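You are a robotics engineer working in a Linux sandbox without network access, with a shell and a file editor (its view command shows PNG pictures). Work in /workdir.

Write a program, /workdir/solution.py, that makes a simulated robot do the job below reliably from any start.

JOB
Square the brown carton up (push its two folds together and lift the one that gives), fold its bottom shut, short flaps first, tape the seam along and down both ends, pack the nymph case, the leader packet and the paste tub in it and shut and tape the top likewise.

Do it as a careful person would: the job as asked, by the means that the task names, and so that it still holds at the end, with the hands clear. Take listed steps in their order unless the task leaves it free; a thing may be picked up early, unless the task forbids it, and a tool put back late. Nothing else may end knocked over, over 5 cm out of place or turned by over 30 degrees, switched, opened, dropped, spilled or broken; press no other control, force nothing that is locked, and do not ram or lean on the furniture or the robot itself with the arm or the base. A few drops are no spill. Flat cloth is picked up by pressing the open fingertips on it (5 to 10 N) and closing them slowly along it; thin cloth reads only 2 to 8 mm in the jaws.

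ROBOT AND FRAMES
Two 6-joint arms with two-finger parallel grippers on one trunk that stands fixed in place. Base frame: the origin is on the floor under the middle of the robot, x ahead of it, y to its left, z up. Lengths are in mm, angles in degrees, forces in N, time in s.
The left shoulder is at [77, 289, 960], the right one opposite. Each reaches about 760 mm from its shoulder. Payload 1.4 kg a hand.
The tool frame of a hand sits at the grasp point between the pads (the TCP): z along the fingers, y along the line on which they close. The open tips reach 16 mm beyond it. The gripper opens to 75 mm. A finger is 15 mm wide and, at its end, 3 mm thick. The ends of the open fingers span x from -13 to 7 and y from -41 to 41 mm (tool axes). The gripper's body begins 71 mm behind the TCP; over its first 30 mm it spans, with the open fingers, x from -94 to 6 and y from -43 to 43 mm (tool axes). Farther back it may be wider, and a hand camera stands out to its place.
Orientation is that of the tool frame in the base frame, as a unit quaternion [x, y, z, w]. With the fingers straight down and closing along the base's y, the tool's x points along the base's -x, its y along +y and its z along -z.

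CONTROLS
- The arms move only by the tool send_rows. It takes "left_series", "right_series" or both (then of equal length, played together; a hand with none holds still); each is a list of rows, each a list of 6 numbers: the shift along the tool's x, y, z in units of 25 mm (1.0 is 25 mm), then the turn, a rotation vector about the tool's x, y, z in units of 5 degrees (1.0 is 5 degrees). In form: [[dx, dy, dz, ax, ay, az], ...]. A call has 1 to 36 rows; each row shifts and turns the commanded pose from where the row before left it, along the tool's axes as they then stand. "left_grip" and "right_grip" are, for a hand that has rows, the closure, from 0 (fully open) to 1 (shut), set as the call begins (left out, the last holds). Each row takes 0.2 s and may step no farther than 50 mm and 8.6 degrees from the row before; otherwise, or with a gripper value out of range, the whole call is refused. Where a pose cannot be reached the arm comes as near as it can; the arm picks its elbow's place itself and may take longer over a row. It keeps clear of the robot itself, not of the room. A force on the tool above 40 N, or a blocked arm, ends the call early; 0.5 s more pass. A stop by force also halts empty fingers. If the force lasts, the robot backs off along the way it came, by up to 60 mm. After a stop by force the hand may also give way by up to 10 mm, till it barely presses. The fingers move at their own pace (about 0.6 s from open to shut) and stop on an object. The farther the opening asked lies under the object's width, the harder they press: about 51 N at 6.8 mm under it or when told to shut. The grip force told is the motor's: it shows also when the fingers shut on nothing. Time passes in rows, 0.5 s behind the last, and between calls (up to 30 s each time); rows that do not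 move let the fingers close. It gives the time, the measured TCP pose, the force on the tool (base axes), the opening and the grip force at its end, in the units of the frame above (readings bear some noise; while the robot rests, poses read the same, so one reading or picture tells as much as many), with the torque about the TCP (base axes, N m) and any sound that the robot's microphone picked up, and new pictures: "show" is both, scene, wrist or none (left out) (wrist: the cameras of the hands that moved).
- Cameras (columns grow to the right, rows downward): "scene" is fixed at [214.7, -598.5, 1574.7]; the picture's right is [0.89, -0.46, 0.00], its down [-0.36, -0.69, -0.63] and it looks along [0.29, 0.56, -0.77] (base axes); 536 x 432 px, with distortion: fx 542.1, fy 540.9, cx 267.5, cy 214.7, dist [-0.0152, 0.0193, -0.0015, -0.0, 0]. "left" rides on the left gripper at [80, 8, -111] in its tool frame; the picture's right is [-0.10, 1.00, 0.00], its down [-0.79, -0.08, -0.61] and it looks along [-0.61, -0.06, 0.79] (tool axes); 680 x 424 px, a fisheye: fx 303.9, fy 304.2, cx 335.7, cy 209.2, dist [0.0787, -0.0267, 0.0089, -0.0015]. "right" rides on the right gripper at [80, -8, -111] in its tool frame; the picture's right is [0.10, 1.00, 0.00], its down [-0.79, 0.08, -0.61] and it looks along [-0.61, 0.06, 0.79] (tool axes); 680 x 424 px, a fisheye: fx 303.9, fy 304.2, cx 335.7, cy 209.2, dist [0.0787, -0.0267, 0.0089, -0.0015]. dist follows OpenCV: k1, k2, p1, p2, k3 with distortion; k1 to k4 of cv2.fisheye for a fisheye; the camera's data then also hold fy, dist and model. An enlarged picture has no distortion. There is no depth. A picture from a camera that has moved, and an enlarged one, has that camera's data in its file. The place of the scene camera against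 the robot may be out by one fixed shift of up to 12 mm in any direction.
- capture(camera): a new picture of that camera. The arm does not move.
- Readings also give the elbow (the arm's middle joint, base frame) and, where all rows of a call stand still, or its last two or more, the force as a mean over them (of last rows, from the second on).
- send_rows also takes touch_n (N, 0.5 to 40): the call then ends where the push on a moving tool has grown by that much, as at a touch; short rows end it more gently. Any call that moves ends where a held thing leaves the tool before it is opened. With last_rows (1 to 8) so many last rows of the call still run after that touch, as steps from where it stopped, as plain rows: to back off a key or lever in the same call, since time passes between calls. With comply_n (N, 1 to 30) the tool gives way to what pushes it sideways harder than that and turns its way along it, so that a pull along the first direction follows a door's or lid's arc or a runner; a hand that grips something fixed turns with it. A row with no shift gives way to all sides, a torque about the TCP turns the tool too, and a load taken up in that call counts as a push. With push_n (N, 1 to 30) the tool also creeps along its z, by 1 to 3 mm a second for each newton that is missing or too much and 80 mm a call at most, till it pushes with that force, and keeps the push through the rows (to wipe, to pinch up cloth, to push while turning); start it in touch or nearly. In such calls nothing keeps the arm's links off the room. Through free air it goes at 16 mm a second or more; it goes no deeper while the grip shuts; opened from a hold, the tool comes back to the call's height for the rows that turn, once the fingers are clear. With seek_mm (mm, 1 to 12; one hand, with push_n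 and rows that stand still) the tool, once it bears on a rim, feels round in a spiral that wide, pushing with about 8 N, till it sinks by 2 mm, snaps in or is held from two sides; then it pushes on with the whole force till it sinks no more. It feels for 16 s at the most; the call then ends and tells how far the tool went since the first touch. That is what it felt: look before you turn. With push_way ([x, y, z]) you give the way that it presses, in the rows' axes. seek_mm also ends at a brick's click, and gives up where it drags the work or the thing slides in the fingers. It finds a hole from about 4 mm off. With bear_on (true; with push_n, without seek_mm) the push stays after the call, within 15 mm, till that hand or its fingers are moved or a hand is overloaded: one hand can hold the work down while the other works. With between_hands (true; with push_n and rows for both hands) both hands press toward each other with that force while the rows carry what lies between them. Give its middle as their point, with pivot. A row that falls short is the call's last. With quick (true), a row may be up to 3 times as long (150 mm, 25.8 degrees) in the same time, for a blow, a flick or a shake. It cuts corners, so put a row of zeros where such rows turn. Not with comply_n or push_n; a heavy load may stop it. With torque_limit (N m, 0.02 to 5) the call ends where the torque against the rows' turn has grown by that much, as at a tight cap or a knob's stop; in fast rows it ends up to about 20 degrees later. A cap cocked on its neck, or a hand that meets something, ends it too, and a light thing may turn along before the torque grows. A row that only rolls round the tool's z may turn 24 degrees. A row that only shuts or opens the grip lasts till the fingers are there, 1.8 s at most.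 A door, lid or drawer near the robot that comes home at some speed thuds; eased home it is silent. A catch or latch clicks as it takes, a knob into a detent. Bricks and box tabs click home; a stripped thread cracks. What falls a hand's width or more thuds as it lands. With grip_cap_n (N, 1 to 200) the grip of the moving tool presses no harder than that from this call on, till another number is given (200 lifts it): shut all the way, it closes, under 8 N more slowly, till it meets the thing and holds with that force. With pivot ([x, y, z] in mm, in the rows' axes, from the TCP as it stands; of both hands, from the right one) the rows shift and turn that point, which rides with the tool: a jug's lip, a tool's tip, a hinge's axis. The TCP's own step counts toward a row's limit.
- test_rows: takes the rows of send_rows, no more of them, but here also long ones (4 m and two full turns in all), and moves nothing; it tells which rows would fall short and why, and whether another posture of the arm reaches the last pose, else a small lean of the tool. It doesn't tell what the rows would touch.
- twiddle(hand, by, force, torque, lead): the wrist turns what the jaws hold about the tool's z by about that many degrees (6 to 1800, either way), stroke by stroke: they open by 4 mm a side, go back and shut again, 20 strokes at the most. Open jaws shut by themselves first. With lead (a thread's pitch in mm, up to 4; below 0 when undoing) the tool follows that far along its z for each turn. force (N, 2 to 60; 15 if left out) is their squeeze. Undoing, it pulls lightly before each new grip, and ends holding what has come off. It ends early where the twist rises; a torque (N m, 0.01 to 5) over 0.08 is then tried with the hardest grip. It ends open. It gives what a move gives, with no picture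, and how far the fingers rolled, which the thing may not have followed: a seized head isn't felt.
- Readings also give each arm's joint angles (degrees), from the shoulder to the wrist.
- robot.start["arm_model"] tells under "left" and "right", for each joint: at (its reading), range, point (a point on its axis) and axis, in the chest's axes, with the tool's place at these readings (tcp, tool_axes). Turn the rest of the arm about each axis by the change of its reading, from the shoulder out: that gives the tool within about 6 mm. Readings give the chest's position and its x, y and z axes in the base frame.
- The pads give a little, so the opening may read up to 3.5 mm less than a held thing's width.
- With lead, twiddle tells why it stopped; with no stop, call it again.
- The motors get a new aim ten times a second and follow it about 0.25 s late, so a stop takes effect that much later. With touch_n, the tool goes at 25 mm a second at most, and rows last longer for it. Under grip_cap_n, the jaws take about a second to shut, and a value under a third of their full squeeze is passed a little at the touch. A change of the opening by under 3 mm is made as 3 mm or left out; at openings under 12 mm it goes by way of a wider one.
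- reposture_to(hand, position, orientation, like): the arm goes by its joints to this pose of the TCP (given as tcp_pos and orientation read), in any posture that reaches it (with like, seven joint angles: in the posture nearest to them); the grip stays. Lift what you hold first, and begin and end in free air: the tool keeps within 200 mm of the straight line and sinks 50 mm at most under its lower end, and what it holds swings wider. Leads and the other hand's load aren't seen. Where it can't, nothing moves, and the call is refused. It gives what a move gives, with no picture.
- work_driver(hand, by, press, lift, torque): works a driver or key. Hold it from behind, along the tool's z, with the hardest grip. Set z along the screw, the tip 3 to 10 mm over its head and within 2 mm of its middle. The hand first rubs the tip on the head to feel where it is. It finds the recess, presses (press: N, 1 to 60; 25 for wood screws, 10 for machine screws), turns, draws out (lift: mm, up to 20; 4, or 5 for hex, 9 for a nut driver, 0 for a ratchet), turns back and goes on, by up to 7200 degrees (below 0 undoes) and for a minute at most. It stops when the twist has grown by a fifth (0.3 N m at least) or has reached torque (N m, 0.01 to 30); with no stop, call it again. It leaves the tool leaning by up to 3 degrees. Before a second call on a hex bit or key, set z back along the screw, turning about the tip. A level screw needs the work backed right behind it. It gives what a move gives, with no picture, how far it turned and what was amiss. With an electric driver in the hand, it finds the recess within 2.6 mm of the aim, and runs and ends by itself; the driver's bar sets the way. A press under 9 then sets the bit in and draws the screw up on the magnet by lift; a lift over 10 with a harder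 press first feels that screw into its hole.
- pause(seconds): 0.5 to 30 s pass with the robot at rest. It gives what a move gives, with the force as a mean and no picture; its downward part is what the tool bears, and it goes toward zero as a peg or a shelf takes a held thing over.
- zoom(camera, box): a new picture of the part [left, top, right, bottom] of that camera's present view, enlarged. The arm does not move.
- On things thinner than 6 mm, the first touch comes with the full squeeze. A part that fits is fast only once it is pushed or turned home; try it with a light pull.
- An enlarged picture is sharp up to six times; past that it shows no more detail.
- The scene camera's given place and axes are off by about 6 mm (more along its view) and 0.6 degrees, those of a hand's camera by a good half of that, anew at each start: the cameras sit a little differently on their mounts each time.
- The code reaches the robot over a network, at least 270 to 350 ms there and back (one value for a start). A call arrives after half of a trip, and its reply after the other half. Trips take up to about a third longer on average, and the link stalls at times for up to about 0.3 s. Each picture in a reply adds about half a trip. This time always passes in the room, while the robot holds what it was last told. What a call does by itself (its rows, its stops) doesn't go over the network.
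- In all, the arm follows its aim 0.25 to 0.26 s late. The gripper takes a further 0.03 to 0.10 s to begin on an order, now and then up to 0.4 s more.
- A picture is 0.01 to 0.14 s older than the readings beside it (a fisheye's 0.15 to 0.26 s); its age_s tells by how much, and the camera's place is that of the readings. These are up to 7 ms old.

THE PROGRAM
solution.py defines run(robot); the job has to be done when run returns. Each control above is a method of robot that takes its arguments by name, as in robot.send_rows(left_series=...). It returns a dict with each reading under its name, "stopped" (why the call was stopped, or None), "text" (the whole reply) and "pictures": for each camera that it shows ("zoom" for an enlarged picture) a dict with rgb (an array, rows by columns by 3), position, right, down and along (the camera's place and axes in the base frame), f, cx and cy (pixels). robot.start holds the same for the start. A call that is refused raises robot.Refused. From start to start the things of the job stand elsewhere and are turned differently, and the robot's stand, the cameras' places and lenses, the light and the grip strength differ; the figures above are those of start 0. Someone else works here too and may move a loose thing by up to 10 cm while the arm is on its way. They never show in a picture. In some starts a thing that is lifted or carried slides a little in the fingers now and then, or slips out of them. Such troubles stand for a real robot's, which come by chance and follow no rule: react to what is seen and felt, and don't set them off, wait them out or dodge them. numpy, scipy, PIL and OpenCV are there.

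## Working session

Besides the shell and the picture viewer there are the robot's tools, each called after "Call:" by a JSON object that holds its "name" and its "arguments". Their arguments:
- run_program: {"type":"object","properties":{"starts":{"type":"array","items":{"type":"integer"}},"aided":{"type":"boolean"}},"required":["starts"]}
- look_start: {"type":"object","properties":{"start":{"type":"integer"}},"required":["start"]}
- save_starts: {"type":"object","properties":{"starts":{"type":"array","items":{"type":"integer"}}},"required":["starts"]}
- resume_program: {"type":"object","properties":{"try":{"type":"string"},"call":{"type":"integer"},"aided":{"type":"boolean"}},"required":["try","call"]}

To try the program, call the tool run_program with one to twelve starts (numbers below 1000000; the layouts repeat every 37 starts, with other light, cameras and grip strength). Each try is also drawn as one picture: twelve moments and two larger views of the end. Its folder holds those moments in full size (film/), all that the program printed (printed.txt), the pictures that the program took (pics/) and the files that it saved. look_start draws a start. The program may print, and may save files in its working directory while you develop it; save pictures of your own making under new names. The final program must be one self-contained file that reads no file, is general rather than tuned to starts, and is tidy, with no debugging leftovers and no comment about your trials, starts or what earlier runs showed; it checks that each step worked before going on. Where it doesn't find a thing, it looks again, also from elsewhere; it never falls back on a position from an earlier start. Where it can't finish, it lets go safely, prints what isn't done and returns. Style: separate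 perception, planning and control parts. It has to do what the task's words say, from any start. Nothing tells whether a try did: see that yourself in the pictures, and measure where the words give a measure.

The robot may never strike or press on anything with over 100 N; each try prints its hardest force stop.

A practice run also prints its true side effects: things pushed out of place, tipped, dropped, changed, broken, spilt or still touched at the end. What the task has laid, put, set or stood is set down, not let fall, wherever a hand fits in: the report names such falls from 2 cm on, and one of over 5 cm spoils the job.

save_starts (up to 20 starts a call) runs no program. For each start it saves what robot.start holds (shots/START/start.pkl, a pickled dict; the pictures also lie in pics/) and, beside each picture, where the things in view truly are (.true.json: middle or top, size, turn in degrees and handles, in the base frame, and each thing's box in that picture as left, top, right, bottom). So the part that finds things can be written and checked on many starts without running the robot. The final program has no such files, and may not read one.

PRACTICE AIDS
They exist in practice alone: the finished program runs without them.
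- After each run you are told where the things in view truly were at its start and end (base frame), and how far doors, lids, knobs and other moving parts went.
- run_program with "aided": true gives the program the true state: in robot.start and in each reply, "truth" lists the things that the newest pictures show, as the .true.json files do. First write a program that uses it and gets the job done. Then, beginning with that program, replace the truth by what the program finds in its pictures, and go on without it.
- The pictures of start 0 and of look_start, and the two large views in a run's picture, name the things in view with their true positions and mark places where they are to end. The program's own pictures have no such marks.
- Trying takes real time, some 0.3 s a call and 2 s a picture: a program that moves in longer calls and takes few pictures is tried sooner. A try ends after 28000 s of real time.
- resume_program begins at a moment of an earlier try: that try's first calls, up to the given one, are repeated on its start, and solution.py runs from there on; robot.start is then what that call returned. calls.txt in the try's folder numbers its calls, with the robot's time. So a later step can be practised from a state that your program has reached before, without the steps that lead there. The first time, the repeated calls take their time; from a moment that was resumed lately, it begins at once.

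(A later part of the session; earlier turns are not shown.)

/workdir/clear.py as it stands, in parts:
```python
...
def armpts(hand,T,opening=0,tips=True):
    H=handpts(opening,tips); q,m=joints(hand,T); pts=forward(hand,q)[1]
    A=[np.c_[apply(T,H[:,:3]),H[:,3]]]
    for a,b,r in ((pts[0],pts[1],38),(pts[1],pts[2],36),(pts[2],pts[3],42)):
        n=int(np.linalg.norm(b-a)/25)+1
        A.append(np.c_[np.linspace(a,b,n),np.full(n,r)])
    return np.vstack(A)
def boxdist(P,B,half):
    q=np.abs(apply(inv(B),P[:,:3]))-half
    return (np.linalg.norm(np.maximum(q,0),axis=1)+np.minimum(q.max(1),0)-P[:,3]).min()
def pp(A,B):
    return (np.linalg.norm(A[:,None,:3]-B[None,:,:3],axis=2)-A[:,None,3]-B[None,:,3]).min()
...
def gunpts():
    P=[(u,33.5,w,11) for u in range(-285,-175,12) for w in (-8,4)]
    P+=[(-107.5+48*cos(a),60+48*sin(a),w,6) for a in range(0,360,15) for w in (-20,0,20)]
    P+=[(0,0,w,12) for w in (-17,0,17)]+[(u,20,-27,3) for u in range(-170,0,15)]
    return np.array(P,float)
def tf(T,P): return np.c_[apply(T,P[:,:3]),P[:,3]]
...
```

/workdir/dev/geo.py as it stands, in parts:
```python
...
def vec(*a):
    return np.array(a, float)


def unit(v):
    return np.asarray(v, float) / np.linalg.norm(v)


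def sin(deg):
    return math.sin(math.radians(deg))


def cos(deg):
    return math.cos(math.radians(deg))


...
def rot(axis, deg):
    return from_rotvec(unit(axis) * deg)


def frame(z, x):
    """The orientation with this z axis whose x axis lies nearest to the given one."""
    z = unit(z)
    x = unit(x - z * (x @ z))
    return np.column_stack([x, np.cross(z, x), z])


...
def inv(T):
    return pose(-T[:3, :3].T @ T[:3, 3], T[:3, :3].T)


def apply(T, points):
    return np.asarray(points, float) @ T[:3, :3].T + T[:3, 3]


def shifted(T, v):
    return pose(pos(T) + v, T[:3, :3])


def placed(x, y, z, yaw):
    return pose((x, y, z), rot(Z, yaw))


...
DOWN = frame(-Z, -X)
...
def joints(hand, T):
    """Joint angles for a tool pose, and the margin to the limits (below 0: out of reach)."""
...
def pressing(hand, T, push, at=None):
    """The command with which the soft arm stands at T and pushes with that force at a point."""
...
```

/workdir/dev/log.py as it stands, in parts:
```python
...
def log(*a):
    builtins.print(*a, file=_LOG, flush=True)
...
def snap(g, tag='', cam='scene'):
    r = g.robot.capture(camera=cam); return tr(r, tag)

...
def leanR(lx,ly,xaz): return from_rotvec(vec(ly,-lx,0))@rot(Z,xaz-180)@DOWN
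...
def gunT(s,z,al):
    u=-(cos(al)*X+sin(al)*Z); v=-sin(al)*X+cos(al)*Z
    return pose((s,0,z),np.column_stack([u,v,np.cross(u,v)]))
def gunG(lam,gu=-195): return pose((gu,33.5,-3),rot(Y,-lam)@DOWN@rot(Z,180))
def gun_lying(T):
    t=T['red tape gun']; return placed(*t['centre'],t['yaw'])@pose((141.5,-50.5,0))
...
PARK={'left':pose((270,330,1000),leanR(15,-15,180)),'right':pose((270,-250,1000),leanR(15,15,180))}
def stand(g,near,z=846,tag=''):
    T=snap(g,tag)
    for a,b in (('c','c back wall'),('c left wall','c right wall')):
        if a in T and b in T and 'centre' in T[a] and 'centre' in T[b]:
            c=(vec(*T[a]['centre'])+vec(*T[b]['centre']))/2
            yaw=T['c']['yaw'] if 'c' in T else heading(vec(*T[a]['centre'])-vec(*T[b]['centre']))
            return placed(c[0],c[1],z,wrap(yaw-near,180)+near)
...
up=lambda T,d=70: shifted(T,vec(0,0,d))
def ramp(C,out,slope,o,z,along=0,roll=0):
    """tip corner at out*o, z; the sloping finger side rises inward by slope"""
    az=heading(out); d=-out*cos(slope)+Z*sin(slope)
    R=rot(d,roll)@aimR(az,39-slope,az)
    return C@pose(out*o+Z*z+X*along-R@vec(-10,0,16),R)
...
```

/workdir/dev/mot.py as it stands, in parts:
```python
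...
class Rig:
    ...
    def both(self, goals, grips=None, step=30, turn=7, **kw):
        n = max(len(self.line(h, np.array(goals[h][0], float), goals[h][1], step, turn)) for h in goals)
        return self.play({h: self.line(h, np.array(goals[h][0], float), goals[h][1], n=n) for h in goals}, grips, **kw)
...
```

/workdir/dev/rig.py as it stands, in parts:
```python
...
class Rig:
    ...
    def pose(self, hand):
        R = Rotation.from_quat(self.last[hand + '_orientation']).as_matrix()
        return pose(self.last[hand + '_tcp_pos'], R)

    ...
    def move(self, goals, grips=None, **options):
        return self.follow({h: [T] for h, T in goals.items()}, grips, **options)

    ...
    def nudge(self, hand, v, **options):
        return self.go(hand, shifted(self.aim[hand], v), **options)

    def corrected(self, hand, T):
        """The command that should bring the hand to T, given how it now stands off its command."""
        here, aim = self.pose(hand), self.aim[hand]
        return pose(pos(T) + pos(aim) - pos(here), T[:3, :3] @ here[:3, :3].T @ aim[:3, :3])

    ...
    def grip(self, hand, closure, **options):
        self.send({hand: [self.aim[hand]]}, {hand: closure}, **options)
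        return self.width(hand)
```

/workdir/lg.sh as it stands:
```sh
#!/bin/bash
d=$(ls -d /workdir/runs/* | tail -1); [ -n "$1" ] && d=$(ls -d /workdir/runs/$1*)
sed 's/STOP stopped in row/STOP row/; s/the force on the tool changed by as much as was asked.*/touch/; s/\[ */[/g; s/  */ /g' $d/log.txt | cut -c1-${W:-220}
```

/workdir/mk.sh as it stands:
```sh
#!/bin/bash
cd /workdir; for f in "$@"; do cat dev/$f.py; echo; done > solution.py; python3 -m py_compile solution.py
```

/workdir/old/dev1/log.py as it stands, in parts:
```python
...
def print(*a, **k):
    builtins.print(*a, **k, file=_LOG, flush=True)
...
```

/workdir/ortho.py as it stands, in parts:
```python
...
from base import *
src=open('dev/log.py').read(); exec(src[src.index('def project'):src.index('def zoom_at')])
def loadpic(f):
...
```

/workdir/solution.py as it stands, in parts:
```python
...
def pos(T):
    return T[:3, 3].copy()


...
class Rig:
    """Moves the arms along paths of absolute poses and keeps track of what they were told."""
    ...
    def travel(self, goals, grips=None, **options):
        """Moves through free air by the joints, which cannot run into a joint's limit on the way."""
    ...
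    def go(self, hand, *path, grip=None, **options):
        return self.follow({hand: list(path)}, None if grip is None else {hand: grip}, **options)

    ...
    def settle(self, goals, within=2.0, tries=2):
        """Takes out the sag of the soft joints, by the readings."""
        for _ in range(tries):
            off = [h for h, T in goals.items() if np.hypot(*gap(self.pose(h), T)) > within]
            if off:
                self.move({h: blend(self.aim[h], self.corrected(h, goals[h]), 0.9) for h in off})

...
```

```bash
cd /workdir; python3 - <<'E'
s=open('dev/log.py').read()
s=s[:s.index('def ramp(')]
s+='''def ramp(C,out,slope,o,z,along=0,roll=0,skew=0):
    """tip corner at out*o, z; the sloping finger side rises inward by slope"""
    d=unit(-out+Z*math.tan(math.radians(slope))+X*math.tan(math.radians(skew)))
    R=rot(d,roll)@frame(d,Z)@frame(vec(-cos(39),0,-sin(39)),-Z).T
    return C@pose(out*o+Z*z+X*along-R@vec(-10,0,16),R)
def rampflap(h,C,out,a,F=0,roll=0,along=0,lift=0,skew=0,half=70,hz=46,o1=12):
    s=float(np.interp(a,(35,90),(28,0))); o=half+float(np.interp(a,(35,90),(22,o1)))
    eo,ez=half-70*sin(a)+3.5*cos(a),hz+70*cos(a)+3.5*sin(a)
    T=ramp(C,out,s,o,ez-(o-eo)*math.tan(math.radians(s))+lift,along,roll,skew)
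    return pressing(h,T,-F*Z,apply(C,out*eo+Z*ez+X*(along+(o-eo)*math.tan(math.radians(skew))))) if F else T
'''
open('dev/log.py','w').write(s)
E
cat > k12.py <<'E'
from clear import *
src=open('dev/log.py').read(); exec(src[src.index('def ramp('):])
h='right'
for sg in (-1,1):
  for skew in (-30,-15,0,15):
    for roll in (-45,-30,-15,0,15,30,45):
        m=[min(int(joints(h,rampflap(h,placed(cx,45,846,36),sg*Y,a,0,roll,0,l,skew))[1]) for a,l in ((0,35),(0,0),(35,0),(60,0),(90,0))) for cx in (370,405,455)]
        if min(m)>0: print(sg,skew,roll,m,joints(h,rampflap(h,placed(405,45,846,36),sg*Y,90,0,roll,0,0,skew))[0])
# hold vs gun
from scipy.optimize import differential_evolution as de
def guns(C):
    return [C@gunT(s,z,al) for s,z,al in ((-116,-5,92),(-116,62,92),(-80,62,88),(-45,62,85))]
def score(p,cxs=(370,455),show=False):
    along,roll,skew=p; r=[]
    for cx in cxs:
        C=placed(cx,45,846,36); T=ramp(C,Y,0,35,50,along,roll,skew); A=armpts('right',T)
        r.append(joints('right',T)[1]*2)
        r.append(min(pp(A,tf(G,gunpts())) for G in guns(C)))
        r.append(min(pp(A,armpts('left',G@gunG(5),22)) for G in guns(C))-27)
        B=A[apply(inv(T),A[:,:3])[:,2]<-75]
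        r.append(boxdist(B,C,vec(103,73,50))*2)
    if show: print(np.array(r))
    return -min(r)
res=de(score,[(-20,80),(-60,60),(-45,45)],maxiter=12,popsize=8,seed=1,polish=False); print(res.x); score(res.x,show=True)
E
python3 k12.py
```

```text
-1 -30 -45 [17, 14, 10] [  48.4   20.4  129.4  -22.3  115.7 -103.7]
-1 -30 -30 [15, 11, 6] [  49.5   21.9  117.8    1.   119.6 -106.4]
-1 -30 -15 [13, 9, 4] [  50.7   27.4  103.8   23.2  123.6 -107.8]
-1 -15 -45 [33, 29, 24] [ 52.7  26.  118.2  -8.2 130.2 -88.5]
-1 -15 -30 [34, 29, 24] [ 52.6  29.4 104.2  17.5 129.8 -88.3]
-1 -15 -15 [17, 13, 3] [ 52.4  37.   87.1  42.1 129.4 -88.2]
-1 0 -45 [35, 37, 40] [ 54.8  34.2 101.5  14.3 140.6 -68.9]
-1 0 -30 [29, 28, 23] [ 53.8  39.8  85.2  40.2 135.9 -67.6]
-1 15 -45 [31, 31, 32] [ 55.3  46.8  77.2  45.7 146.1 -44.5]
-1 15 -30 [18, 16, 3] [ 53.6  54.6  58.1  68.3 137.7 -46.1]
1 -15 15 [2, 6, 2] [ 40.1  30.7  98.9  22.6  58.1 111.9]
1 -15 30 [5, 8, 11] [ 41.5  25.3 113.    0.7  63.1 109.9]
1 -15 45 [8, 11, 14] [ 42.9  23.8 124.5 -21.9  67.7 106.6]
1 0 30 [22, 25, 25] [38.3 32.4 99.8 16.2 52.2 92.6]
1 0 45 [22, 25, 29] [ 38.5  29.  113.9  -9.3  52.8  92.2]
1 15 30 [30, 25, 8] [36.8 42.8 80.4 38.5 45.1 72.6]
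1 15 45 [40, 39, 37] [36.  36.9 97.7 11.6 41.4 73.9]
[27.5 17.6  3.4]
[68.1 11.  12.1 49.9 14.7 11.  10.6 49.9]
```

```bash
cd /workdir; sed -n '/^def run/,$p' runs/019_start20/solution.py; python3 - <<'E'
s=open('dev/log.py').read()
s=s[:s.index('def rampflap(')]
s+='''def rampflap(h,C,out,a,F=0,roll=0,along=0,lift=0,skew=0,half=70,hz=46,second=False):
    eo,ez=half-70*sin(a)+3.5*cos(a),hz+70*cos(a)+3.5*sin(a)
    if second: s=float(np.interp(a,(15,48),(28,0))); o=max(38,eo+22)
    else: s=float(np.interp(a,(35,90),(28,0))); o=half+float(np.interp(a,(35,90),(22,12)))
    T=ramp(C,out,s,o,ez-(o-eo)*math.tan(math.radians(s))+lift,along,roll,skew)
    return pressing(h,T,-F*Z,apply(C,out*eo+Z*ez+X*(along+(o-eo)*math.tan(math.radians(skew))))) if F else T
'''
open('dev/log.py','w').write(s)
E
cat > dev/x.py <<'E'
def run(robot):
    g=Rig(robot); h='right'
    C=stand(g,36); log(pos(C))
    f=lambda a,F=0,lift=0: rampflap(h,C,-Y,a,F,-35,0,lift)
    g.travel({'left':PARK['left'],h:f(0,0,35)})
    g.settle({h:f(0,0,30)},tries=1)
    for A in ((0,10),(20,),(30,),(45,),(60,),(75,),(90,)):
        if g.go(h,*[f(a,min(7,a/3)) for a in A],step=8): return
        snap(g,A)
    robot.pause(seconds=5)
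    g.go(h,f(70),f(45),f(45,0,40),f(0,0,60))
    C=stand(g,36); log(pos(C))
    f=lambda a,F=0,lift=0: rampflap(h,C,Y,a,F,35,30,lift,second=True)
    g.travel({h:f(0,0,60)})
    g.settle({h:f(0,0,30)},tries=1)
    for A in ((0,10),(20,),(30,),(45,),(60,),(75,),(90,)):
        if g.go(h,*[f(a,float(np.interp(a,(0,21,48,70),(0,7,7,14)))) for a in A],step=8): return
        snap(g,A)
E
./mk.sh geo log rig x
```

```text
def run(robot):
    g=Rig(robot)
    g.move({'left':pose((300,400,980),leanR(20,0,180)),'right':pose((300,-300,1000),DOWN)})
    T=snap(g,'',cam='left'); U=gun_lying(T); log(pos(U))
    N=pose((-200,33.5,-3),rot(Y,-10)@DOWN)
    g.go('left',shifted(U@N,vec(0,0,70)),grip=0.2); g.settle({'left':shifted(U@N,vec(0,0,70))})
    g.go('left',g.corrected('left',U@N),step=20); g.grip('left',1)
    about=pose((-130,50,0))
    path=[shifted(U@about@pose(R=rot(Z,a))@inv(about)@N,vec(0,0,12)) for a in np.linspace(0,-62,6)]
    g.go('left',*path,step=20,turn=5); g.nudge('left',vec(0,0,-12)); g.grip('left',0.2)
    g.nudge('left',vec(0,0,80)); T=snap(g,'turned',cam='left'); U=gun_lying(T)
    G=gunG(5)
    up=shifted(U@G,vec(0,0,80)); log(joints('left',up))
    mid=pose(pos(up),DOWN)
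    g.go('left',mid,up); g.settle({'left':up})
    g.go('left',g.corrected('left',U@G),step=20); g.grip('left',1); snap(g,'gripped',cam='left')
    g.nudge('left',vec(0,0,150),step=15); snap(g,'lifted',cam='left')
    C=placed(420,130,756,35)
    goal=C@gunT(-50,90,90)@G
    log(joints('left',goal))
    g.go('left',pose((330,330,1030),g.aim['left'][:3,:3]),goal,step=20,turn=5); g.settle({'left':goal}); snap(g,'vertical')
    R=tip_at(vec(440,0,742),leanR(0,45,90))
    g.go('right',shifted(R,vec(0,0,80)),grip=1); g.touch('right',vec(0,0,-95),8)
    zoom_at(g,'right',apply(C,(-50,0,60)),100)
```

Call:
{"name": "resume_program", "arguments": {"try": "032_start20", "call": 144, "aided": true}}

```text
start 20: the program ran to its end; ended at 331 s after 36 calls; force stops 0; side effects: swap carton front bottom is still touched; swap carton back bottom is still touched; picture: runs/033_start20/film.png
truly, at the start (base frame, mm): brown carton middle [435.0, 180.0, 732.0], turned -90.0 degrees; nymph case middle [571.0, -183.0, 743.0], turned -118.0 degrees; brown carton inside top [395.0, 180.0, 803.0], turned -90.0 degrees; leader packet middle [448.0, -245.0, 744.0], turned -86.0 degrees; paste tub middle [355.0, -228.0, 746.0], turned 38.0 degrees; spool nut middle [460.0, -555.0, 775.0], turned -90.0 degrees; reel spool middle [460.0, -555.0, 759.0], turned -130.0 degrees; reel frame middle [466.0, -555.0, 754.0], turned -90.0 degrees; scrap tray middle [460.0, -355.0, 741.0], turned -87.0 degrees; brown carton front bottom flap middle [354.0, 180.0, 732.0], turned to 0.0 degrees (shut 90.0, open 0.0); brown carton left bottom flap middle [358.0, 210.0, 738.0], turned to 0.0 degrees (shut 90.0, open 0.0); brown carton back bottom flap middle [354.0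, 40.0, 741.0], turned to 0.0 degrees (shut 90.0, open 0.0); brown carton right bottom flap middle [358.0, 10.0, 734.0], turned to -0.0 degrees (shut 90.0, open 0.0); brown carton left wall middle [435.0, 210.0, 738.0], turned to 2.0 degrees (shut 90.0, open 0.0); brown carton back wall middle [435.0, 40.0, 741.0], turned to 178.0 degrees (shut 90.0, open 0.0); brown carton right wall middle [435.0, 10.0, 734.0], turned to 2.0 degrees (shut 90.0, open 0.0)
truly, at the end (base frame, mm): brown carton middle [296.0, 172.0, 846.0], turned -140.0 degrees; nymph case middle [571.0, -183.0, 743.0], turned -118.0 degrees; brown carton inside top [344.0, 116.0, 884.0], turned -140.0 degrees; leader packet middle [448.0, -245.0, 744.0], turned -86.0 degrees; paste tub middle [355.0, -228.0, 746.0], turned 38.0 degrees; brown carton front bottom flap middle [320.0, 143.0, 894.0], turned to 85.7 degrees (shut 90.0, open 0.0); brown carton left bottom flap middle [393.0, 159.0, 885.0], turned to 92.6 degrees (shut 90.0, open 0.0); brown carton right bottom flap middle [293.0, 72.0, 884.0], turned to 94.0 degrees (shut 90.0, open 0.0); brown carton left wall middle [419.0, 182.0, 844.0], turned to 88.7 degrees (shut 90.0, open 0.0); brown carton back wall middle [387.0, 60.0, 842.0], turned to 91.3 degrees (shut 90.0, open 0.0); brown carton back bottom flap middle [410.0, 34.0, 874.0], turned to -110.9 degrees (shut 90.0, open 0.0); brown carton right wall middle [264.0, 50.0, 844.0], turned to 88.7 degrees (shut 90.0, open 0.0); brown carton front top flap middle [296.0, 172.0, 765.0], turned to 2.1 degrees (shut 90.0, open 0.0); brown carton left top flap middle [417.0, 183.0, 767.0], turned to 1.2 degrees (shut 90.0, open 0.0); brown carton right top flap middle [263.0, 52.0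, 767.0], turned to 0.0 degrees (shut 90.0, open 0.0); red tape gun middle [454.0, 415.0, 759.0], turned 0.0 degrees
truly, parts that move: brown carton front bottom flap turns from 90 (shut) to 0 (open) degrees: 0 at the start, 0 to 85.7 on the way, 85.7 at the end; brown carton left bottom flap turns from 90 (shut) to 0 (open) degrees: 0 at the start, -0.4 to 152.8 on the way, 92.6 at the end; brown carton back bottom flap turns from 90 (shut) to 0 (open) degrees: 0 at the start, -110.9 to 0 on the way, -110.9 at the end; brown carton right bottom flap turns from 90 (shut) to 0 (open) degrees: -0 at the start, -0 to 156 on the way, 94 at the end; brown carton left wall turns from 90 (shut) to 0 (open) degrees: 2 at the start, 2 to 89.8 on the way, 88.7 at the end; brown carton back wall turns from 90 (shut) to 0 (open) degrees: 178 at the start, 90.2 to 178 on the way, 91.3 at the end; brown carton right wall turns from 90 (shut) to 0 (open) degrees: 2 at the start, 2 to 89.8 on the way, 88.7 at the end; brown carton right top flap turns from 90 (shut) to 0 (open) degrees: -0 at the start, -0 to -0 on the way, 0 at the end
```

```bash
cd /workdir; W=170 ./lg.sh
```

```text
 T walls 90/90/90 | b l/r/f/b 93/94/0/-1 | t l/r/f/b 1/-0/-0/1 | c=362,101,846 y-143 t90
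[404.5 43. 846. ]
#1 t288 l 273,330,999 d3,0,-1 r0,0,-1 F2,0,0 w0 m16 r 454,-40,1004 d0,1,3 r2,0,-1 F-2,-3,-1 w0 m35 
#2 t289 r 452,-45,998 d-3,-3,2 r0,1,0 F0,0,1 w0 m36 
#3 t291 r 453,-50,965 d4,-7,12 r-1,-2,-1 F-3,-1,9 w0 m43 
 T (0, 10) walls 90/90/90 | b l/r/f/b 93/94/0/-1 | t l/r/f/b 1/-0/-0/1 | c=364,99,850 y-143 t91
#4 t293 r 458,-58,963 d14,-11,25 r-2,-6,-2 F-2,-4,19 w0 m44 
 T (20,) walls 90/90/90 | b l/r/f/b 93/94/0/-5 | t l/r/f/b 1/-0/-0/-2 | c=365,97,856 y-143 t94
#5 t294 r 459,-60,953 d15,-12,26 r-2,-7,-3 F-1,-4,15 w0 m46 
 T (30,) walls 90/90/90 | b l/r/f/b 93/94/0/-32 | t l/r/f/b 1/-0/1/-13 | c=352,114,846 y-143 t91
#6 t296 r 454,-52,936 d12,-6,18 r0,-4,-1 F2,-3,8 w0 m49 
 T (45,) walls 89/89/91 | b l/r/f/b 93/94/0/-52 | t l/r/f/b 1/0/2/-22 | c=334,137,846 y-142 t92
#7 t298 r 447,-46,923 d6,-5,12 r0,-2,-1 F1,-1,6 w0 m49 
 T (60,) walls 87/87/93 | b l/r/f/b 93/94/0/-68 | t l/r/f/b 1/0/1/-19 | c=320,150,846 y-141 t91
#8 t299 r 442,-41,914 d2,-5,10 r-1,-2,-1 F0,-3,4 w0 m48 
 T (75,) walls 87/87/93 | b l/r/f/b 93/94/0/-80 | t l/r/f/b 1/0/1/-16 | c=310,156,846 y-140 t91
#9 t301 r 439,-36,916 d1,-6,20 r-1,-3,-1 F-7,-4,19 w0 m43 
 T (90,) walls 87/87/93 | b l/r/f/b 93/94/0/-75 | t l/r/f/b 1/0/1/-25 | c=306,160,851 y-140 t94
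#10 t310 r 461,-40,1031 d7,1,4 r0,-2,0 F-1,0,0 w0 m29 
 T walls 87/87/93 | b l/r/f/b 93/94/0/-42 | t l/r/f/b 1/0/2/-11 | c=305,165,846 y-139 t90
[350. 109. 846.]
#11 t316 r 300,192,1026 d1,-5,1 r-1,-1,0 F0,-1,1 w0 m26 
#12 t317 r 296,193,990 d-1,-9,-7 r-3,1,0 F3,4,1 w0 m28 
#13 t319 r 301,192,971 d-3,10,16 r4,1,0 F-1,2,10 w0 m31 
 T (0, 10) walls 87/87/93 | b l/r/f/b 93/94/1/-42 | t l/r/f/b 1/0/1/-11 | c=306,165,846 y-139 t90
#14 t321 r 308,182,970 d-1,17,25 r6,0,1 F-1,0,14 w0 m31 
 T (20,) walls 87/87/93 | b l/r/f/b 93/94/9/-42 | t l/r/f/b 1/0/-0/-10 | c=306,165,846 y-139 t90
#15 t323 r 320,168,967 d1,13,25 r6,0,1 F0,-1,13 w0 m30 
 T (30,) walls 87/87/93 | b l/r/f/b 93/94/24/-41 | t l/r/f/b 1/0/-0/-10 | c=307,164,846 y-139 t90
#16 t324 r 336,148,949 d3,4,13 r2,-1,1 F1,0,5 w0 m27 
 T (45,) walls 88/88/92 | b l/r/f/b 93/94/53/-41 | t l/r/f/b 1/0/1/-11 | c=305,165,846 y-139 t90
#17 t327 r 343,139,931 d7,7,19 r4,-3,1 F1,1,10 w0 m27 
 T (60,) walls 88/88/92 | b l/r/f/b 93/94/71/-54 | t l/r/f/b 1/0/1/-11 | c=305,164,846 y-140 t90
#18 t329 r 340,139,916 d7,12,29 r7,-3,1 F-2,0,17 w0 m26 
 T (75,) walls 89/89/91 | b l/r/f/b 93/94/80/-82 | t l/r/f/b 1/0/2/-20 | c=298,170,846 y-140 t91
#19 t330 r 337,140,906 d5,13,37 r8,-2,2 F-3,-5,26 w0 m26 
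 T (90,) walls 89/89/91 | b l/r/f/b 93/94/86/-111 | t l/r/f/b 1/0/2/-22 | c=296,172,846 y-140 t92
```

```bash
cd /workdir; python3 - <<'E'
s=open('dev/log.py').read()
s=s[:s.index('def rampflap(')]
s+='''def rampflap(h,C,out,a,F=0,roll=0,along=0,lift=0,skew=0,half=70,hz=46,second=False,inward=0):
    eo,ez=half-70*sin(a)+3.5*cos(a),hz+70*cos(a)+3.5*sin(a)
    if second: s=float(np.interp(a,(20,50),(28,0))); o=max(38,eo+24)
    else: s=float(np.interp(a,(50,88),(28,0))); o=max(60,eo+24)
    T=ramp(C,out,s,o-inward,ez-(o-eo)*math.tan(math.radians(s))+lift,along,roll,skew)
    th=float(np.interp(a,(25,55),(18,0)))
    return pressing(h,T,-F*(Z*cos(th)+C[:3,:3]@out*sin(th)),apply(C,out*eo+Z*ez+X*(along+(o-eo)*math.tan(math.radians(skew))))) if F else T
'''
open('dev/log.py','w').write(s)
E
cat > dev/x.py <<'E'
def run(robot):
    g=Rig(robot); h='right'
    C=stand(g,36); log(pos(C))
    f=lambda a,F=0,lift=0,inw=0: rampflap(h,C,-Y,a,F,-35,0,lift,inward=inw)
    g.travel({'left':PARK['left'],h:f(0,0,35,-12)})
    g.settle({h:f(0,0,22,-12)},tries=1)
    for a,F in ((5,3),(12,6),(20,8),(30,8),(45,8),(60,8),(75,8),(90,8)):
        if g.go(h,f(a,F,0,5),step=8): return
        snap(g,a)
    robot.pause(seconds=5)
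    g.go(h,f(70),f(45),f(45,0,40),f(0,0,60))
    C=stand(g,36); log(pos(C))
    f=lambda a,F=0,lift=0,inw=0: rampflap(h,C,Y,a,F,35,30,lift,second=True,inward=inw)
    g.travel({h:f(0,0,60)})
    g.settle({h:f(0,0,22,-12)},tries=1)
    for a,F in ((5,3),(12,6),(20,8),(30,8),(45,8),(60,12),(75,14),(90,15)):
        if g.go(h,f(a,F,0,5 if a<40 else 0),step=8): return
        snap(g,a)
E
./mk.sh geo log rig x
```

```text
(no output)
```

Call:
{"name": "resume_program", "arguments": {"try": "032_start20", "call": 144, "aided": true}}

```text
start 20: the program ran to its end; ended at 334 s after 40 calls; force stops 0; side effects: swap carton back bottom is still touched; swap carton front bottom is still touched; picture: runs/034_start20/film.png
truly, at the start (base frame, mm): brown carton middle [435.0, 180.0, 732.0], turned -90.0 degrees; nymph case middle [571.0, -183.0, 743.0], turned -118.0 degrees; brown carton inside top [395.0, 180.0, 803.0], turned -90.0 degrees; leader packet middle [448.0, -245.0, 744.0], turned -86.0 degrees; paste tub middle [355.0, -228.0, 746.0], turned 38.0 degrees; spool nut middle [460.0, -555.0, 775.0], turned -90.0 degrees; reel spool middle [460.0, -555.0, 759.0], turned -130.0 degrees; reel frame middle [466.0, -555.0, 754.0], turned -90.0 degrees; scrap tray middle [460.0, -355.0, 741.0], turned -87.0 degrees; brown carton front bottom flap middle [354.0, 180.0, 732.0], turned to 0.0 degrees (shut 90.0, open 0.0); brown carton left bottom flap middle [358.0, 210.0, 738.0], turned to 0.0 degrees (shut 90.0, open 0.0); brown carton back bottom flap middle [354.0, 40.0, 741.0], turned to 0.0 degrees (shut 90.0, open 0.0); brown carton right bottom flap middle [358.0, 10.0, 734.0], turned to -0.0 degrees (shut 90.0, open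 0.0); brown carton left wall middle [435.0, 210.0, 738.0], turned to 2.0 degrees (shut 90.0, open 0.0); brown carton back wall middle [435.0, 40.0, 741.0], turned to 178.0 degrees (shut 90.0, open 0.0); brown carton right wall middle [435.0, 10.0, 734.0], turned to 2.0 degrees (shut 90.0, open 0.0)
truly, at the end (base frame, mm): brown carton middle [363.0, 99.0, 846.0], turned -143.0 degrees; nymph case middle [571.0, -183.0, 743.0], turned -118.0 degrees; brown carton inside top [406.0, 42.0, 886.0], turned -143.0 degrees; leader packet middle [448.0, -245.0, 744.0], turned -86.0 degrees; paste tub middle [355.0, -228.0, 746.0], turned 38.0 degrees; brown carton front bottom flap middle [384.0, 71.0, 898.0], turned to 80.2 degrees (shut 90.0, open 0.0); brown carton back bottom flap middle [430.0, 14.0, 898.0], turned to 80.0 degrees (shut 90.0, open 0.0); brown carton left bottom flap middle [461.0, 81.0, 887.0], turned to 92.4 degrees (shut 90.0, open 0.0); brown carton right bottom flap middle [353.0, 4.0, 886.0], turned to 93.9 degrees (shut 90.0, open 0.0); brown carton left wall middle [489.0, 103.0, 846.0], turned to 91.3 degrees (shut 90.0, open 0.0); brown carton back wall middle [451.0, -14.0, 846.0], turned to 88.7 degrees (shut 90.0, open 0.0); brown carton right wall middle [325.0, -18.0, 846.0], turned to 91.3 degrees (shut 90.0, open 0.0); brown carton front top flap middle [364.0, 98.0, 765.0], turned to 3.1 degrees (shut 90.0, open 0.0); brown carton left top flap middle [488.0, 103.0, 769.0], turned to 1.2 degrees (shut 90.0, open 0.0); brown carton back top flap middle [452.0, -15.0, 765.0], turned to -2.0 degrees (shut 90.0, open 0.0); brown carton right top flap middle [325.0, -18.0, 769.0], turned to -0.0 degrees (shut 90.0, open 0.0)
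truly, parts that move: brown carton front bottom flap turns from 90 (shut) to 0 (open) degrees: 0 at the start, -9.5 to 81.8 on the way, 80.2 at the end; brown carton left bottom flap turns from 90 (shut) to 0 (open) degrees: 0 at the start, 0 to 92.7 on the way, 92.4 at the end; brown carton back bottom flap turns from 90 (shut) to 0 (open) degrees: 0 at the start, -1.4 to 88.5 on the way, 80 at the end; brown carton right bottom flap turns from 90 (shut) to 0 (open) degrees: -0 at the start, -0 to 94.2 on the way, 93.9 at the end; brown carton left wall turns from 90 (shut) to 0 (open) degrees: 2 at the start, 2 to 91.4 on the way, 91.3 at the end; brown carton back wall turns from 90 (shut) to 0 (open) degrees: 178 at the start, 88.6 to 178 on the way, 88.7 at the end; brown carton right wall turns from 90 (shut) to 0 (open) degrees: 2 at the start, 2 to 91.4 on the way, 91.3 at the end; brown carton right top flap turns from 90 (shut) to 0 (open) degrees: -0 at the start, -0 to -0 on the way, -0 at the end
```

```bash
cd /workdir; W=170 ./lg.sh
```

```text
 T walls 90/90/90 | b l/r/f/b 93/94/0/-1 | t l/r/f/b 1/-0/-0/1 | c=362,101,846 y-143 t90
[404.5 43. 846. ]
#1 t288 l 274,331,998 d4,1,-2 r0,0,-1 F2,0,0 w0 m16 r 464,-55,1002 d-1,0,3 r1,0,-1 F-3,-3,-1 w0 m37 
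#2 t289 r 462,-59,986 d-4,-4,2 r0,1,0 F0,0,1 w0 m40 
#3 t291 r 447,-43,966 d2,-6,9 r-1,-1,0 F-1,-1,6 w0 m42 
 T 5 walls 90/90/90 | b l/r/f/b 93/94/0/-0 | t l/r/f/b 1/-0/-0/1 | c=362,101,847 y-143 t90
#4 t292 r 443,-37,965 d8,-8,15 r-1,-3,-1 F-3,-5,10 w0 m41 
 T 12 walls 90/90/90 | b l/r/f/b 93/94/0/3 | t l/r/f/b 1/-0/0/-0 | c=361,102,846 y-143 t90
#5 t294 r 437,-30,963 d12,-9,20 r-2,-5,-1 F-4,-5,16 w0 m40 
 T 20 walls 90/90/90 | b l/r/f/b 93/94/0/10 | t l/r/f/b 1/-0/1/-0 | c=361,102,846 y-143 t90
#6 t296 r 432,-22,961 d13,-9,22 r-2,-5,-1 F-4,-4,16 w0 m41 
 T 30 walls 90/90/90 | b l/r/f/b 93/94/0/18 | t l/r/f/b 1/-0/1/-1 | c=361,102,846 y-143 t90
#7 t298 r 426,-15,935 d7,2,13 r1,-3,0 F0,0,5 w0 m44 
 T 45 walls 90/90/90 | b l/r/f/b 92/94/0/52 | t l/r/f/b 1/-0/1/2 | c=369,92,846 y-143 t90
#8 t299 r 423,-17,921 d3,-1,10 r1,-2,0 F-2,-2,7 w0 m46 
 T 60 walls 90/90/90 | b l/r/f/b 92/94/0/65 | t l/r/f/b 1/-0/2/1 | c=368,93,846 y-143 t90
#9 t301 r 424,-16,915 d4,-4,13 r0,-2,-1 F0,-1,8 w0 m48 
 T 75 walls 90/90/90 | b l/r/f/b 92/94/-6/77 | t l/r/f/b 1/-0/3/0 | c=367,94,846 y-143 t90
#10 t302 r 425,-12,911 d5,-5,18 r0,-3,-1 F-1,-2,9 w0 m43 
 T 90 walls 90/90/90 | b l/r/f/b 92/94/-10/88 | t l/r/f/b 1/-0/8/-2 | c=363,100,846 y-143 t90
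#11 t311 r 462,-46,1025 d4,-1,1 r1,-1,-1 F0,0,1 w0 m31 
 T walls 91/91/89 | b l/r/f/b 92/94/-1/51 | t l/r/f/b 1/-0/2/-1 | c=364,100,846 y-144 t90
[407.5 43. 846. ]
#12 t317 r 364,132,1025 d1,-5,1 r-1,0,0 F-1,-2,0 w0 m30 
#13 t319 r 354,145,986 d-1,-5,-3 r-1,0,0 F3,3,2 w0 m31 
#14 t321 r 365,128,968 d-3,6,13 r3,1,0 F-3,0,7 w0 m35 
 T 5 walls 91/91/89 | b l/r/f/b 92/94/2/51 | t l/r/f/b 1/-0/0/1 | c=366,99,846 y-143 t90
#15 t322 r 370,121,967 d-2,13,21 r6,0,1 F-3,0,14 w0 m36 
 T 12 walls 90/90/90 | b l/r/f/b 92/94/8/51 | t l/r/f/b 1/-0/-0/1 | c=367,98,846 y-143 t90
#16 t324 r 376,113,964 d0,18,26 r7,0,1 F-3,1,16 w0 m37 
 T 20 walls 90/90/90 | b l/r/f/b 92/94/15/51 | t l/r/f/b 1/-0/-1/2 | c=367,97,846 y-143 t90
#17 t326 r 391,92,954 d7,6,16 r3,-2,0 F0,1,7 w0 m37 
 T 30 walls 90/90/90 | b l/r/f/b 92/94/39/51 | t l/r/f/b 1/-0/-0/2 | c=367,97,846 y-143 t90
#18 t327 r 396,80,944 d4,0,11 r1,-2,0 F0,-1,5 w0 m34 
 T 45 walls 91/91/89 | b l/r/f/b 92/94/55/51 | t l/r/f/b 1/-0/0/1 | c=365,96,846 y-143 t90
#19 t330 r 401,73,930 d6,5,20 r4,-2,1 F0,-2,8 w0 m33 
 T 60 walls 91/91/89 | b l/r/f/b 92/94/70/69 | t l/r/f/b 1/-0/1/0 | c=364,97,846 y-143 t90
#20 t332 r 398,73,914 d6,8,25 r5,-3,1 F-1,-2,14 w0 m33 
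 T 75 walls 91/91/89 | b l/r/f/b 92/94/82/82 | t l/r/f/b 1/-0/1/0 | c=364,97,846 y-143 t90
#21 t333 r 396,74,908 d4,10,38 r7,-2,1 F-7,-7,30 w0 m33 
 T 90 walls 91/91/89 | b l/r/f/b 92/94/80/80 | t l/r/f/b 1/-0/3/-2 | c=363,99,846 y-143 t90
```

```bash
cd /workdir; tail -8 runs/034_start20/calls.txt; cat > k12.py <<'E'
from clear import *
src=open('dev/log.py').read(); exec(src[src.index('def ramp('):])
def guns(C):
    return [C@gunT(s,z,al) for s,z,al in ((-116,-5,92),(-116,62,92),(-80,62,88),(-45,62,85),(-10,62,80))]
for phi in (36,28):
 C=placed(407,43,846,phi)
 print([int(joints('left',G@gunG(5))[1]) for G in guns(C)])
 for along in (30,60):
  for roll in (10,20,35):
    for skew in (-15,0,15):
        T=ramp(C,Y,6,18,50,along,roll,skew); A=armpts('right',T)
        if joints('right',T)[1]>0: print(phi,along,roll,skew,int(joints('right',T)[1]),[int(pp(A,tf(G,gunpts()))) for G in guns(C)],[int(pp(A,armpts('left',G@gunG(5),22))) for G in guns(C)])
E
python3 k12.py
```

```text
177 327.4 s send_rows
178 327.8 s capture
179 329.6 s send_rows
180 329.8 s capture
181 331.5 s send_rows
182 331.8 s capture
183 333.4 s send_rows
184 333.7 s capture
[29, 42, 42, 44, 48]
36 30 10 -15 15 [37, 37, 37, 8, -8] [71, 38, 39, 38, 31]
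36 30 10 0 21 [42, 40, 41, 20, -7] [67, 40, 44, 44, 31]
36 30 20 -15 17 [35, 35, 25, 0, -1] [62, 35, 36, 34, 44]
36 30 20 0 35 [44, 44, 44, 6, -6] [73, 43, 45, 39, 43]
36 30 20 15 14 [46, 38, 42, 8, -5] [57, 46, 50, 40, 41]
36 30 35 -15 20 [31, 21, 17, -10, -4] [34, 31, 34, 41, 48]
36 30 35 0 37 [46, 41, 6, -8, 0] [52, 45, 50, 52, 65]
36 30 35 15 42 [53, 49, 9, -11, 3] [60, 51, 57, 56, 65]
36 60 10 -15 15 [36, 36, 36, 34, -1] [66, 36, 38, 41, 33]
36 60 10 0 2 [41, 28, 34, 37, 12] [42, 46, 47, 49, 32]
36 60 20 -15 17 [33, 34, 30, 23, 0] [64, 34, 35, 34, 37]
36 60 20 0 33 [42, 39, 40, 34, -9] [65, 40, 44, 48, 37]
36 60 35 -15 19 [30, 22, 16, 10, -8] [45, 29, 33, 36, 40]
36 60 35 0 37 [44, 40, 36, -4, -6] [66, 43, 48, 51, 55]
36 60 35 15 31 [51, 44, 38, -2, -2] [66, 50, 56, 57, 60]
[25, 38, 41, 44, 48]
28 30 10 -15 6 [57, 55, 44, 8, -8] [83, 56, 51, 42, 31]
28 30 10 0 25 [65, 63, 56, 20, -7] [89, 64, 60, 44, 31]
28 30 10 15 6 [67, 55, 53, 33, -8] [72, 68, 64, 45, 30]
28 30 20 -15 8 [52, 45, 29, 0, -1] [68, 50, 40, 40, 44]
28 30 20 0 26 [65, 62, 45, 6, -6] [83, 63, 59, 39, 43]
28 30 20 15 28 [71, 64, 46, 8, -5] [89, 69, 64, 40, 41]
28 30 35 -15 12 [40, 27, 19, -10, -4] [40, 45, 42, 41, 48]
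28 30 35 0 28 [64, 49, 6, -8, 0] [52, 63, 58, 58, 68]
28 30 35 15 46 [69, 52, 9, -11, 3] [60, 74, 61, 56, 67]
28 60 10 -15 7 [59, 57, 49, 34, -1] [84, 58, 53, 46, 33]
28 60 10 0 22 [66, 58, 55, 47, 12] [81, 65, 62, 60, 32]
28 60 20 -15 8 [54, 50, 40, 26, 0] [76, 53, 48, 39, 38]
28 60 20 0 26 [66, 62, 55, 34, -9] [87, 64, 61, 52, 37]
28 60 20 15 9 [71, 59, 57, 35, -6] [76, 72, 69, 54, 36]
28 60 35 -15 12 [48, 36, 24, 10, -8] [52, 47, 42, 44, 40]
28 60 35 0 28 [66, 57, 36, -4, -6] [79, 64, 63, 57, 62]
28 60 35 15 46 [76, 69, 38, -2, -2] [89, 75, 74, 57, 60]
```

View /workdir/runs/034_start20/film.png

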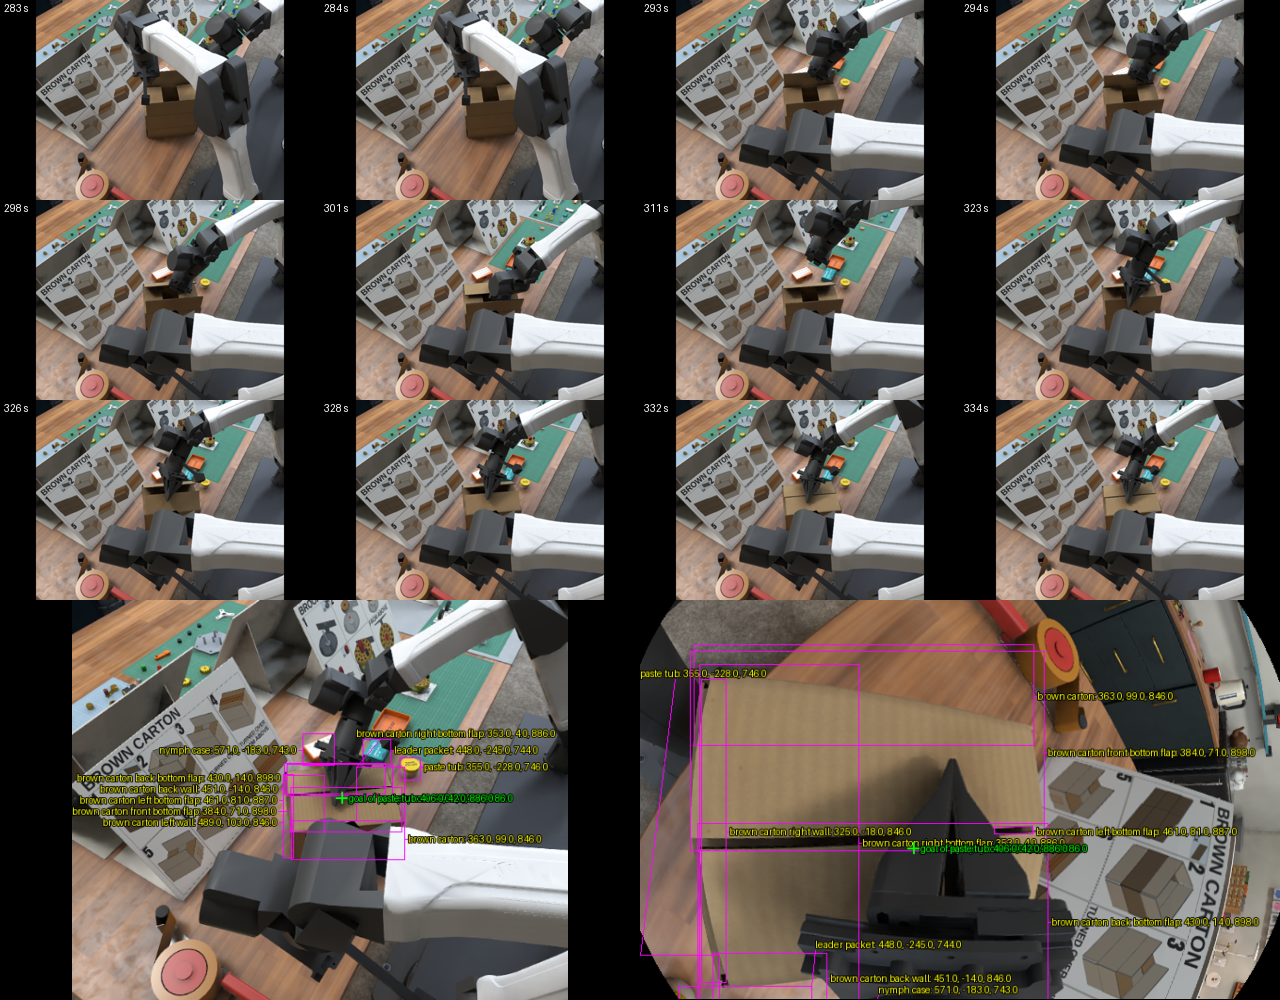

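```bash
cd /workdir
cat > dev/x.py <<'E'
def getgun(g):
    g.move({'left':pose((300,400,980),leanR(20,0,180))})
    T=snap(g,'',cam='left'); U=gun_lying(T)
    N=pose((-200,33.5,-3),rot(Y,-10)@DOWN)
    g.go('left',shifted(U@N,vec(0,0,70)),grip=0.2); g.settle({'left':shifted(U@N,vec(0,0,70))})
    g.go('left',g.corrected('left',U@N),step=20); g.grip('left',1)
    about=pose((-130,50,0))
    path=[shifted(U@about@pose(R=rot(Z,a))@inv(about)@N,vec(0,0,12)) for a in np.linspace(0,-62,6)]
    g.go('left',*path,step=20,turn=5); g.nudge('left',vec(0,0,-12)); g.grip('left',0.2)
    g.nudge('left',vec(0,0,80)); T=snap(g,'turned',cam='left'); U=gun_lying(T)
    G=gunG(5)
    u=shifted(U@G,vec(0,0,80))
    g.go('left',pose(pos(u),DOWN),u); g.settle({'left':u})
    g.go('left',g.corrected('left',U@G),step=20); g.grip('left',1)
    g.nudge('left',vec(0,0,150),step=15)
def hold(C,z,F=0,along=50,o=18):
    T=ramp(C,Y,7,o,z,along,20,0)
    return pressing('right',T,-F*Z,apply(C,(along,0,50))) if F else T
def run(robot):
    g=Rig(robot); h='right'
    C=placed(407.5,42.5,846,36.5)
    g.nudge(h,vec(0,0,70),step=15)
    g.move({h:hold(C,110,o=38)}); g.settle({h:hold(C,110,o=38)},tries=1)
    g.go(h,hold(C,80,8,o=35),hold(C,65,12,o=28),step=8); snap(g,'',h)
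    g.go(h,hold(C,55,14),step=8); snap(g,'',h)
    g.go(h,hold(C,49,14),step=8); snap(g,'',h)
    getgun(g)
    G=gunG(5); goal=C@gunT(-160,100,92)@G
    g.go('left',pose((290,330,1100),g.aim['left'][:3,:3]),goal,step=20,turn=5); g.settle({'left':goal})
    goal=C@gunT(-145,5,92)@G
    g.go('left',g.corrected('left',goal),step=20); g.settle({'left':goal})
    T=snap(g,'vertical','left'); log(T['red tape gun']); snap(g,'',h); snap(g)
E
./mk.sh geo log rig x
```

```text
(no output)
```

Call:
{"name": "resume_program", "arguments": {"try": "034_start20", "call": 182, "aided": true}}

```text
start 20: the program crashed; ended at 345 s after 11 calls; force stops 0; side effects: swap carton front bottom is still touched; swap carton back bottom is still touched; picture: runs/035_start20/film.png
truly, at the start (base frame, mm): brown carton middle [435.0, 180.0, 732.0], turned -90.0 degrees; nymph case middle [571.0, -183.0, 743.0], turned -118.0 degrees; brown carton inside top [395.0, 180.0, 803.0], turned -90.0 degrees; leader packet middle [448.0, -245.0, 744.0], turned -86.0 degrees; paste tub middle [355.0, -228.0, 746.0], turned 38.0 degrees; spool nut middle [460.0, -555.0, 775.0], turned -90.0 degrees; reel spool middle [460.0, -555.0, 759.0], turned -130.0 degrees; reel frame middle [466.0, -555.0, 754.0], turned -90.0 degrees; scrap tray middle [460.0, -355.0, 741.0], turned -87.0 degrees; brown carton front bottom flap middle [354.0, 180.0, 732.0], turned to 0.0 degrees (shut 90.0, open 0.0); brown carton left bottom flap middle [358.0, 210.0, 738.0], turned to 0.0 degrees (shut 90.0, open 0.0); brown carton back bottom flap middle [354.0, 40.0, 741.0], turned to 0.0 degrees (shut 90.0, open 0.0); brown carton right bottom flap middle [358.0, 10.0, 734.0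], turned to -0.0 degrees (shut 90.0, open 0.0); brown carton left wall middle [435.0, 210.0, 738.0], turned to 2.0 degrees (shut 90.0, open 0.0); brown carton back wall middle [435.0, 40.0, 741.0], turned to 178.0 degrees (shut 90.0, open 0.0); brown carton right wall middle [435.0, 10.0, 734.0], turned to 2.0 degrees (shut 90.0, open 0.0)
truly, at the end (base frame, mm): brown carton middle [357.0, 76.0, 846.0], turned -142.0 degrees; nymph case middle [571.0, -183.0, 743.0], turned -118.0 degrees; brown carton inside top [402.0, 19.0, 886.0], turned -142.0 degrees; leader packet middle [448.0, -245.0, 744.0], turned -86.0 degrees; paste tub middle [355.0, -228.0, 746.0], turned 38.0 degrees; brown carton left bottom flap middle [455.0, 60.0, 886.0], turned to 92.3 degrees (shut 90.0, open 0.0); brown carton front bottom flap middle [379.0, 47.0, 891.0], turned to 90.5 degrees (shut 90.0, open 0.0); brown carton back bottom flap middle [426.0, -8.0, 895.0], turned to 83.6 degrees (shut 90.0, open 0.0); brown carton left wall middle [483.0, 83.0, 846.0], turned to 91.0 degrees (shut 90.0, open 0.0); brown carton right bottom flap middle [350.0, -21.0, 885.0], turned to 93.8 degrees (shut 90.0, open 0.0); brown carton back wall middle [448.0, -36.0, 846.0], turned to 89.0 degrees (shut 90.0, open 0.0); brown carton left top flap middle [482.0, 82.0, 768.0], turned to 1.2 degrees (shut 90.0, open 0.0); brown carton front top flap middle [355.0, 78.0, 765.0], turned to -4.7 degrees (shut 90.0, open 0.0); brown carton right wall middle [323.0, -43.0, 846.0], turned to 91.0 degrees (shut 90.0, open 0.0); brown carton right top flap middle [322.0, -43.0, 769.0], turned to -0.0 degrees (shut 90.0, open 0.0); carton leaflet middle [699.0, 110.0, 863.0], turned -90.0 degrees
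truly, parts that move: brown carton front bottom flap turns from 90 (shut) to 0 (open) degrees: 0 at the start, -9.5 to 90.5 on the way, 90.5 at the end; brown carton left bottom flap turns from 90 (shut) to 0 (open) degrees: 0 at the start, 0 to 92.7 on the way, 92.3 at the end; brown carton back bottom flap turns from 90 (shut) to 0 (open) degrees: 0 at the start, -1.4 to 88.5 on the way, 83.6 at the end; brown carton right bottom flap turns from 90 (shut) to 0 (open) degrees: -0 at the start, -0 to 94.2 on the way, 93.8 at the end; brown carton left wall turns from 90 (shut) to 0 (open) degrees: 2 at the start, 2 to 91.9 on the way, 91 at the end; brown carton back wall turns from 90 (shut) to 0 (open) degrees: 178 at the start, 88.1 to 178 on the way, 89 at the end; brown carton right wall turns from 90 (shut) to 0 (open) degrees: 2 at the start, 2 to 91.9 on the way, 91 at the end; brown carton right top flap turns from 90 (shut) to 0 (open) degrees: -0 at the start, -0 to -0 on the way, -0 at the end
Traceback (most recent call last):
  File "solution.py", line 410, in run
    getgun(g)
    ~~~~~~^^^
  File "solution.py", line 386, in getgun
    T=snap(g,'',cam='left'); U=gun_lying(T)
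                               ~~~~~~~~~^^^
  File "solution.py", line 232, in gun_lying
    t=T['red tape gun']; return placed(*t['centre'],t['yaw'])@pose((141.5,-50.5,0))
      ~^^^^^^^^^^^^^^^^
KeyError: 'red tape gun'
```

```bash
cd /workdir; W=330 ./lg.sh; ls runs/035*/pics | grep png | tail -3
```

```text
#1 t334 r 397,71,960 d-1,-2,-25 r-5,2,-1 F1,0,-1 w0 m32 
#2 t335 r 427,101,956 d7,2,-18 r-2,0,-1 F-2,-1,2 w0 m23 
#3 t336 r 417,93,960 d3,-4,-31 r-6,2,-2 F3,1,1 w0 m23 
#4 t339 r 413,84,908 d-9,9,8 r4,5,-1 F1,1,17 w0 m30 
 T walls 91/91/89 | b l/r/f/b 92/94/90/82 | t l/r/f/b 1/-0/-1/5 | c=354,80,846 y-142 t90
#5 t341 r 415,78,904 d-13,15,20 r7,6,-1 F-1,3,22 w0 m30 
 T walls 91/91/89 | b l/r/f/b 92/94/90/84 | t l/r/f/b 1/-0/-4/9 | c=357,76,846 y-142 t90
#6 t343 r 415,78,902 d-12,15,24 r7,6,-1 F-1,2,28 w0 m31 
 T walls 91/91/89 | b l/r/f/b 92/94/90/84 | t l/r/f/b 1/-0/-5/9 | c=357,76,846 y-142 t90
#7 t344 l 295,394,980 d-5,-6,0 r-2,1,1 F0,0,1 w0 m30 
 T walls 91/91/89 | b l/r/f/b 92/94/90/84 | t l/r/f/b 1/-0/-5/- | c=357,76,846 y-142 t90
228_right.png
230_right.png
232_left.png
```

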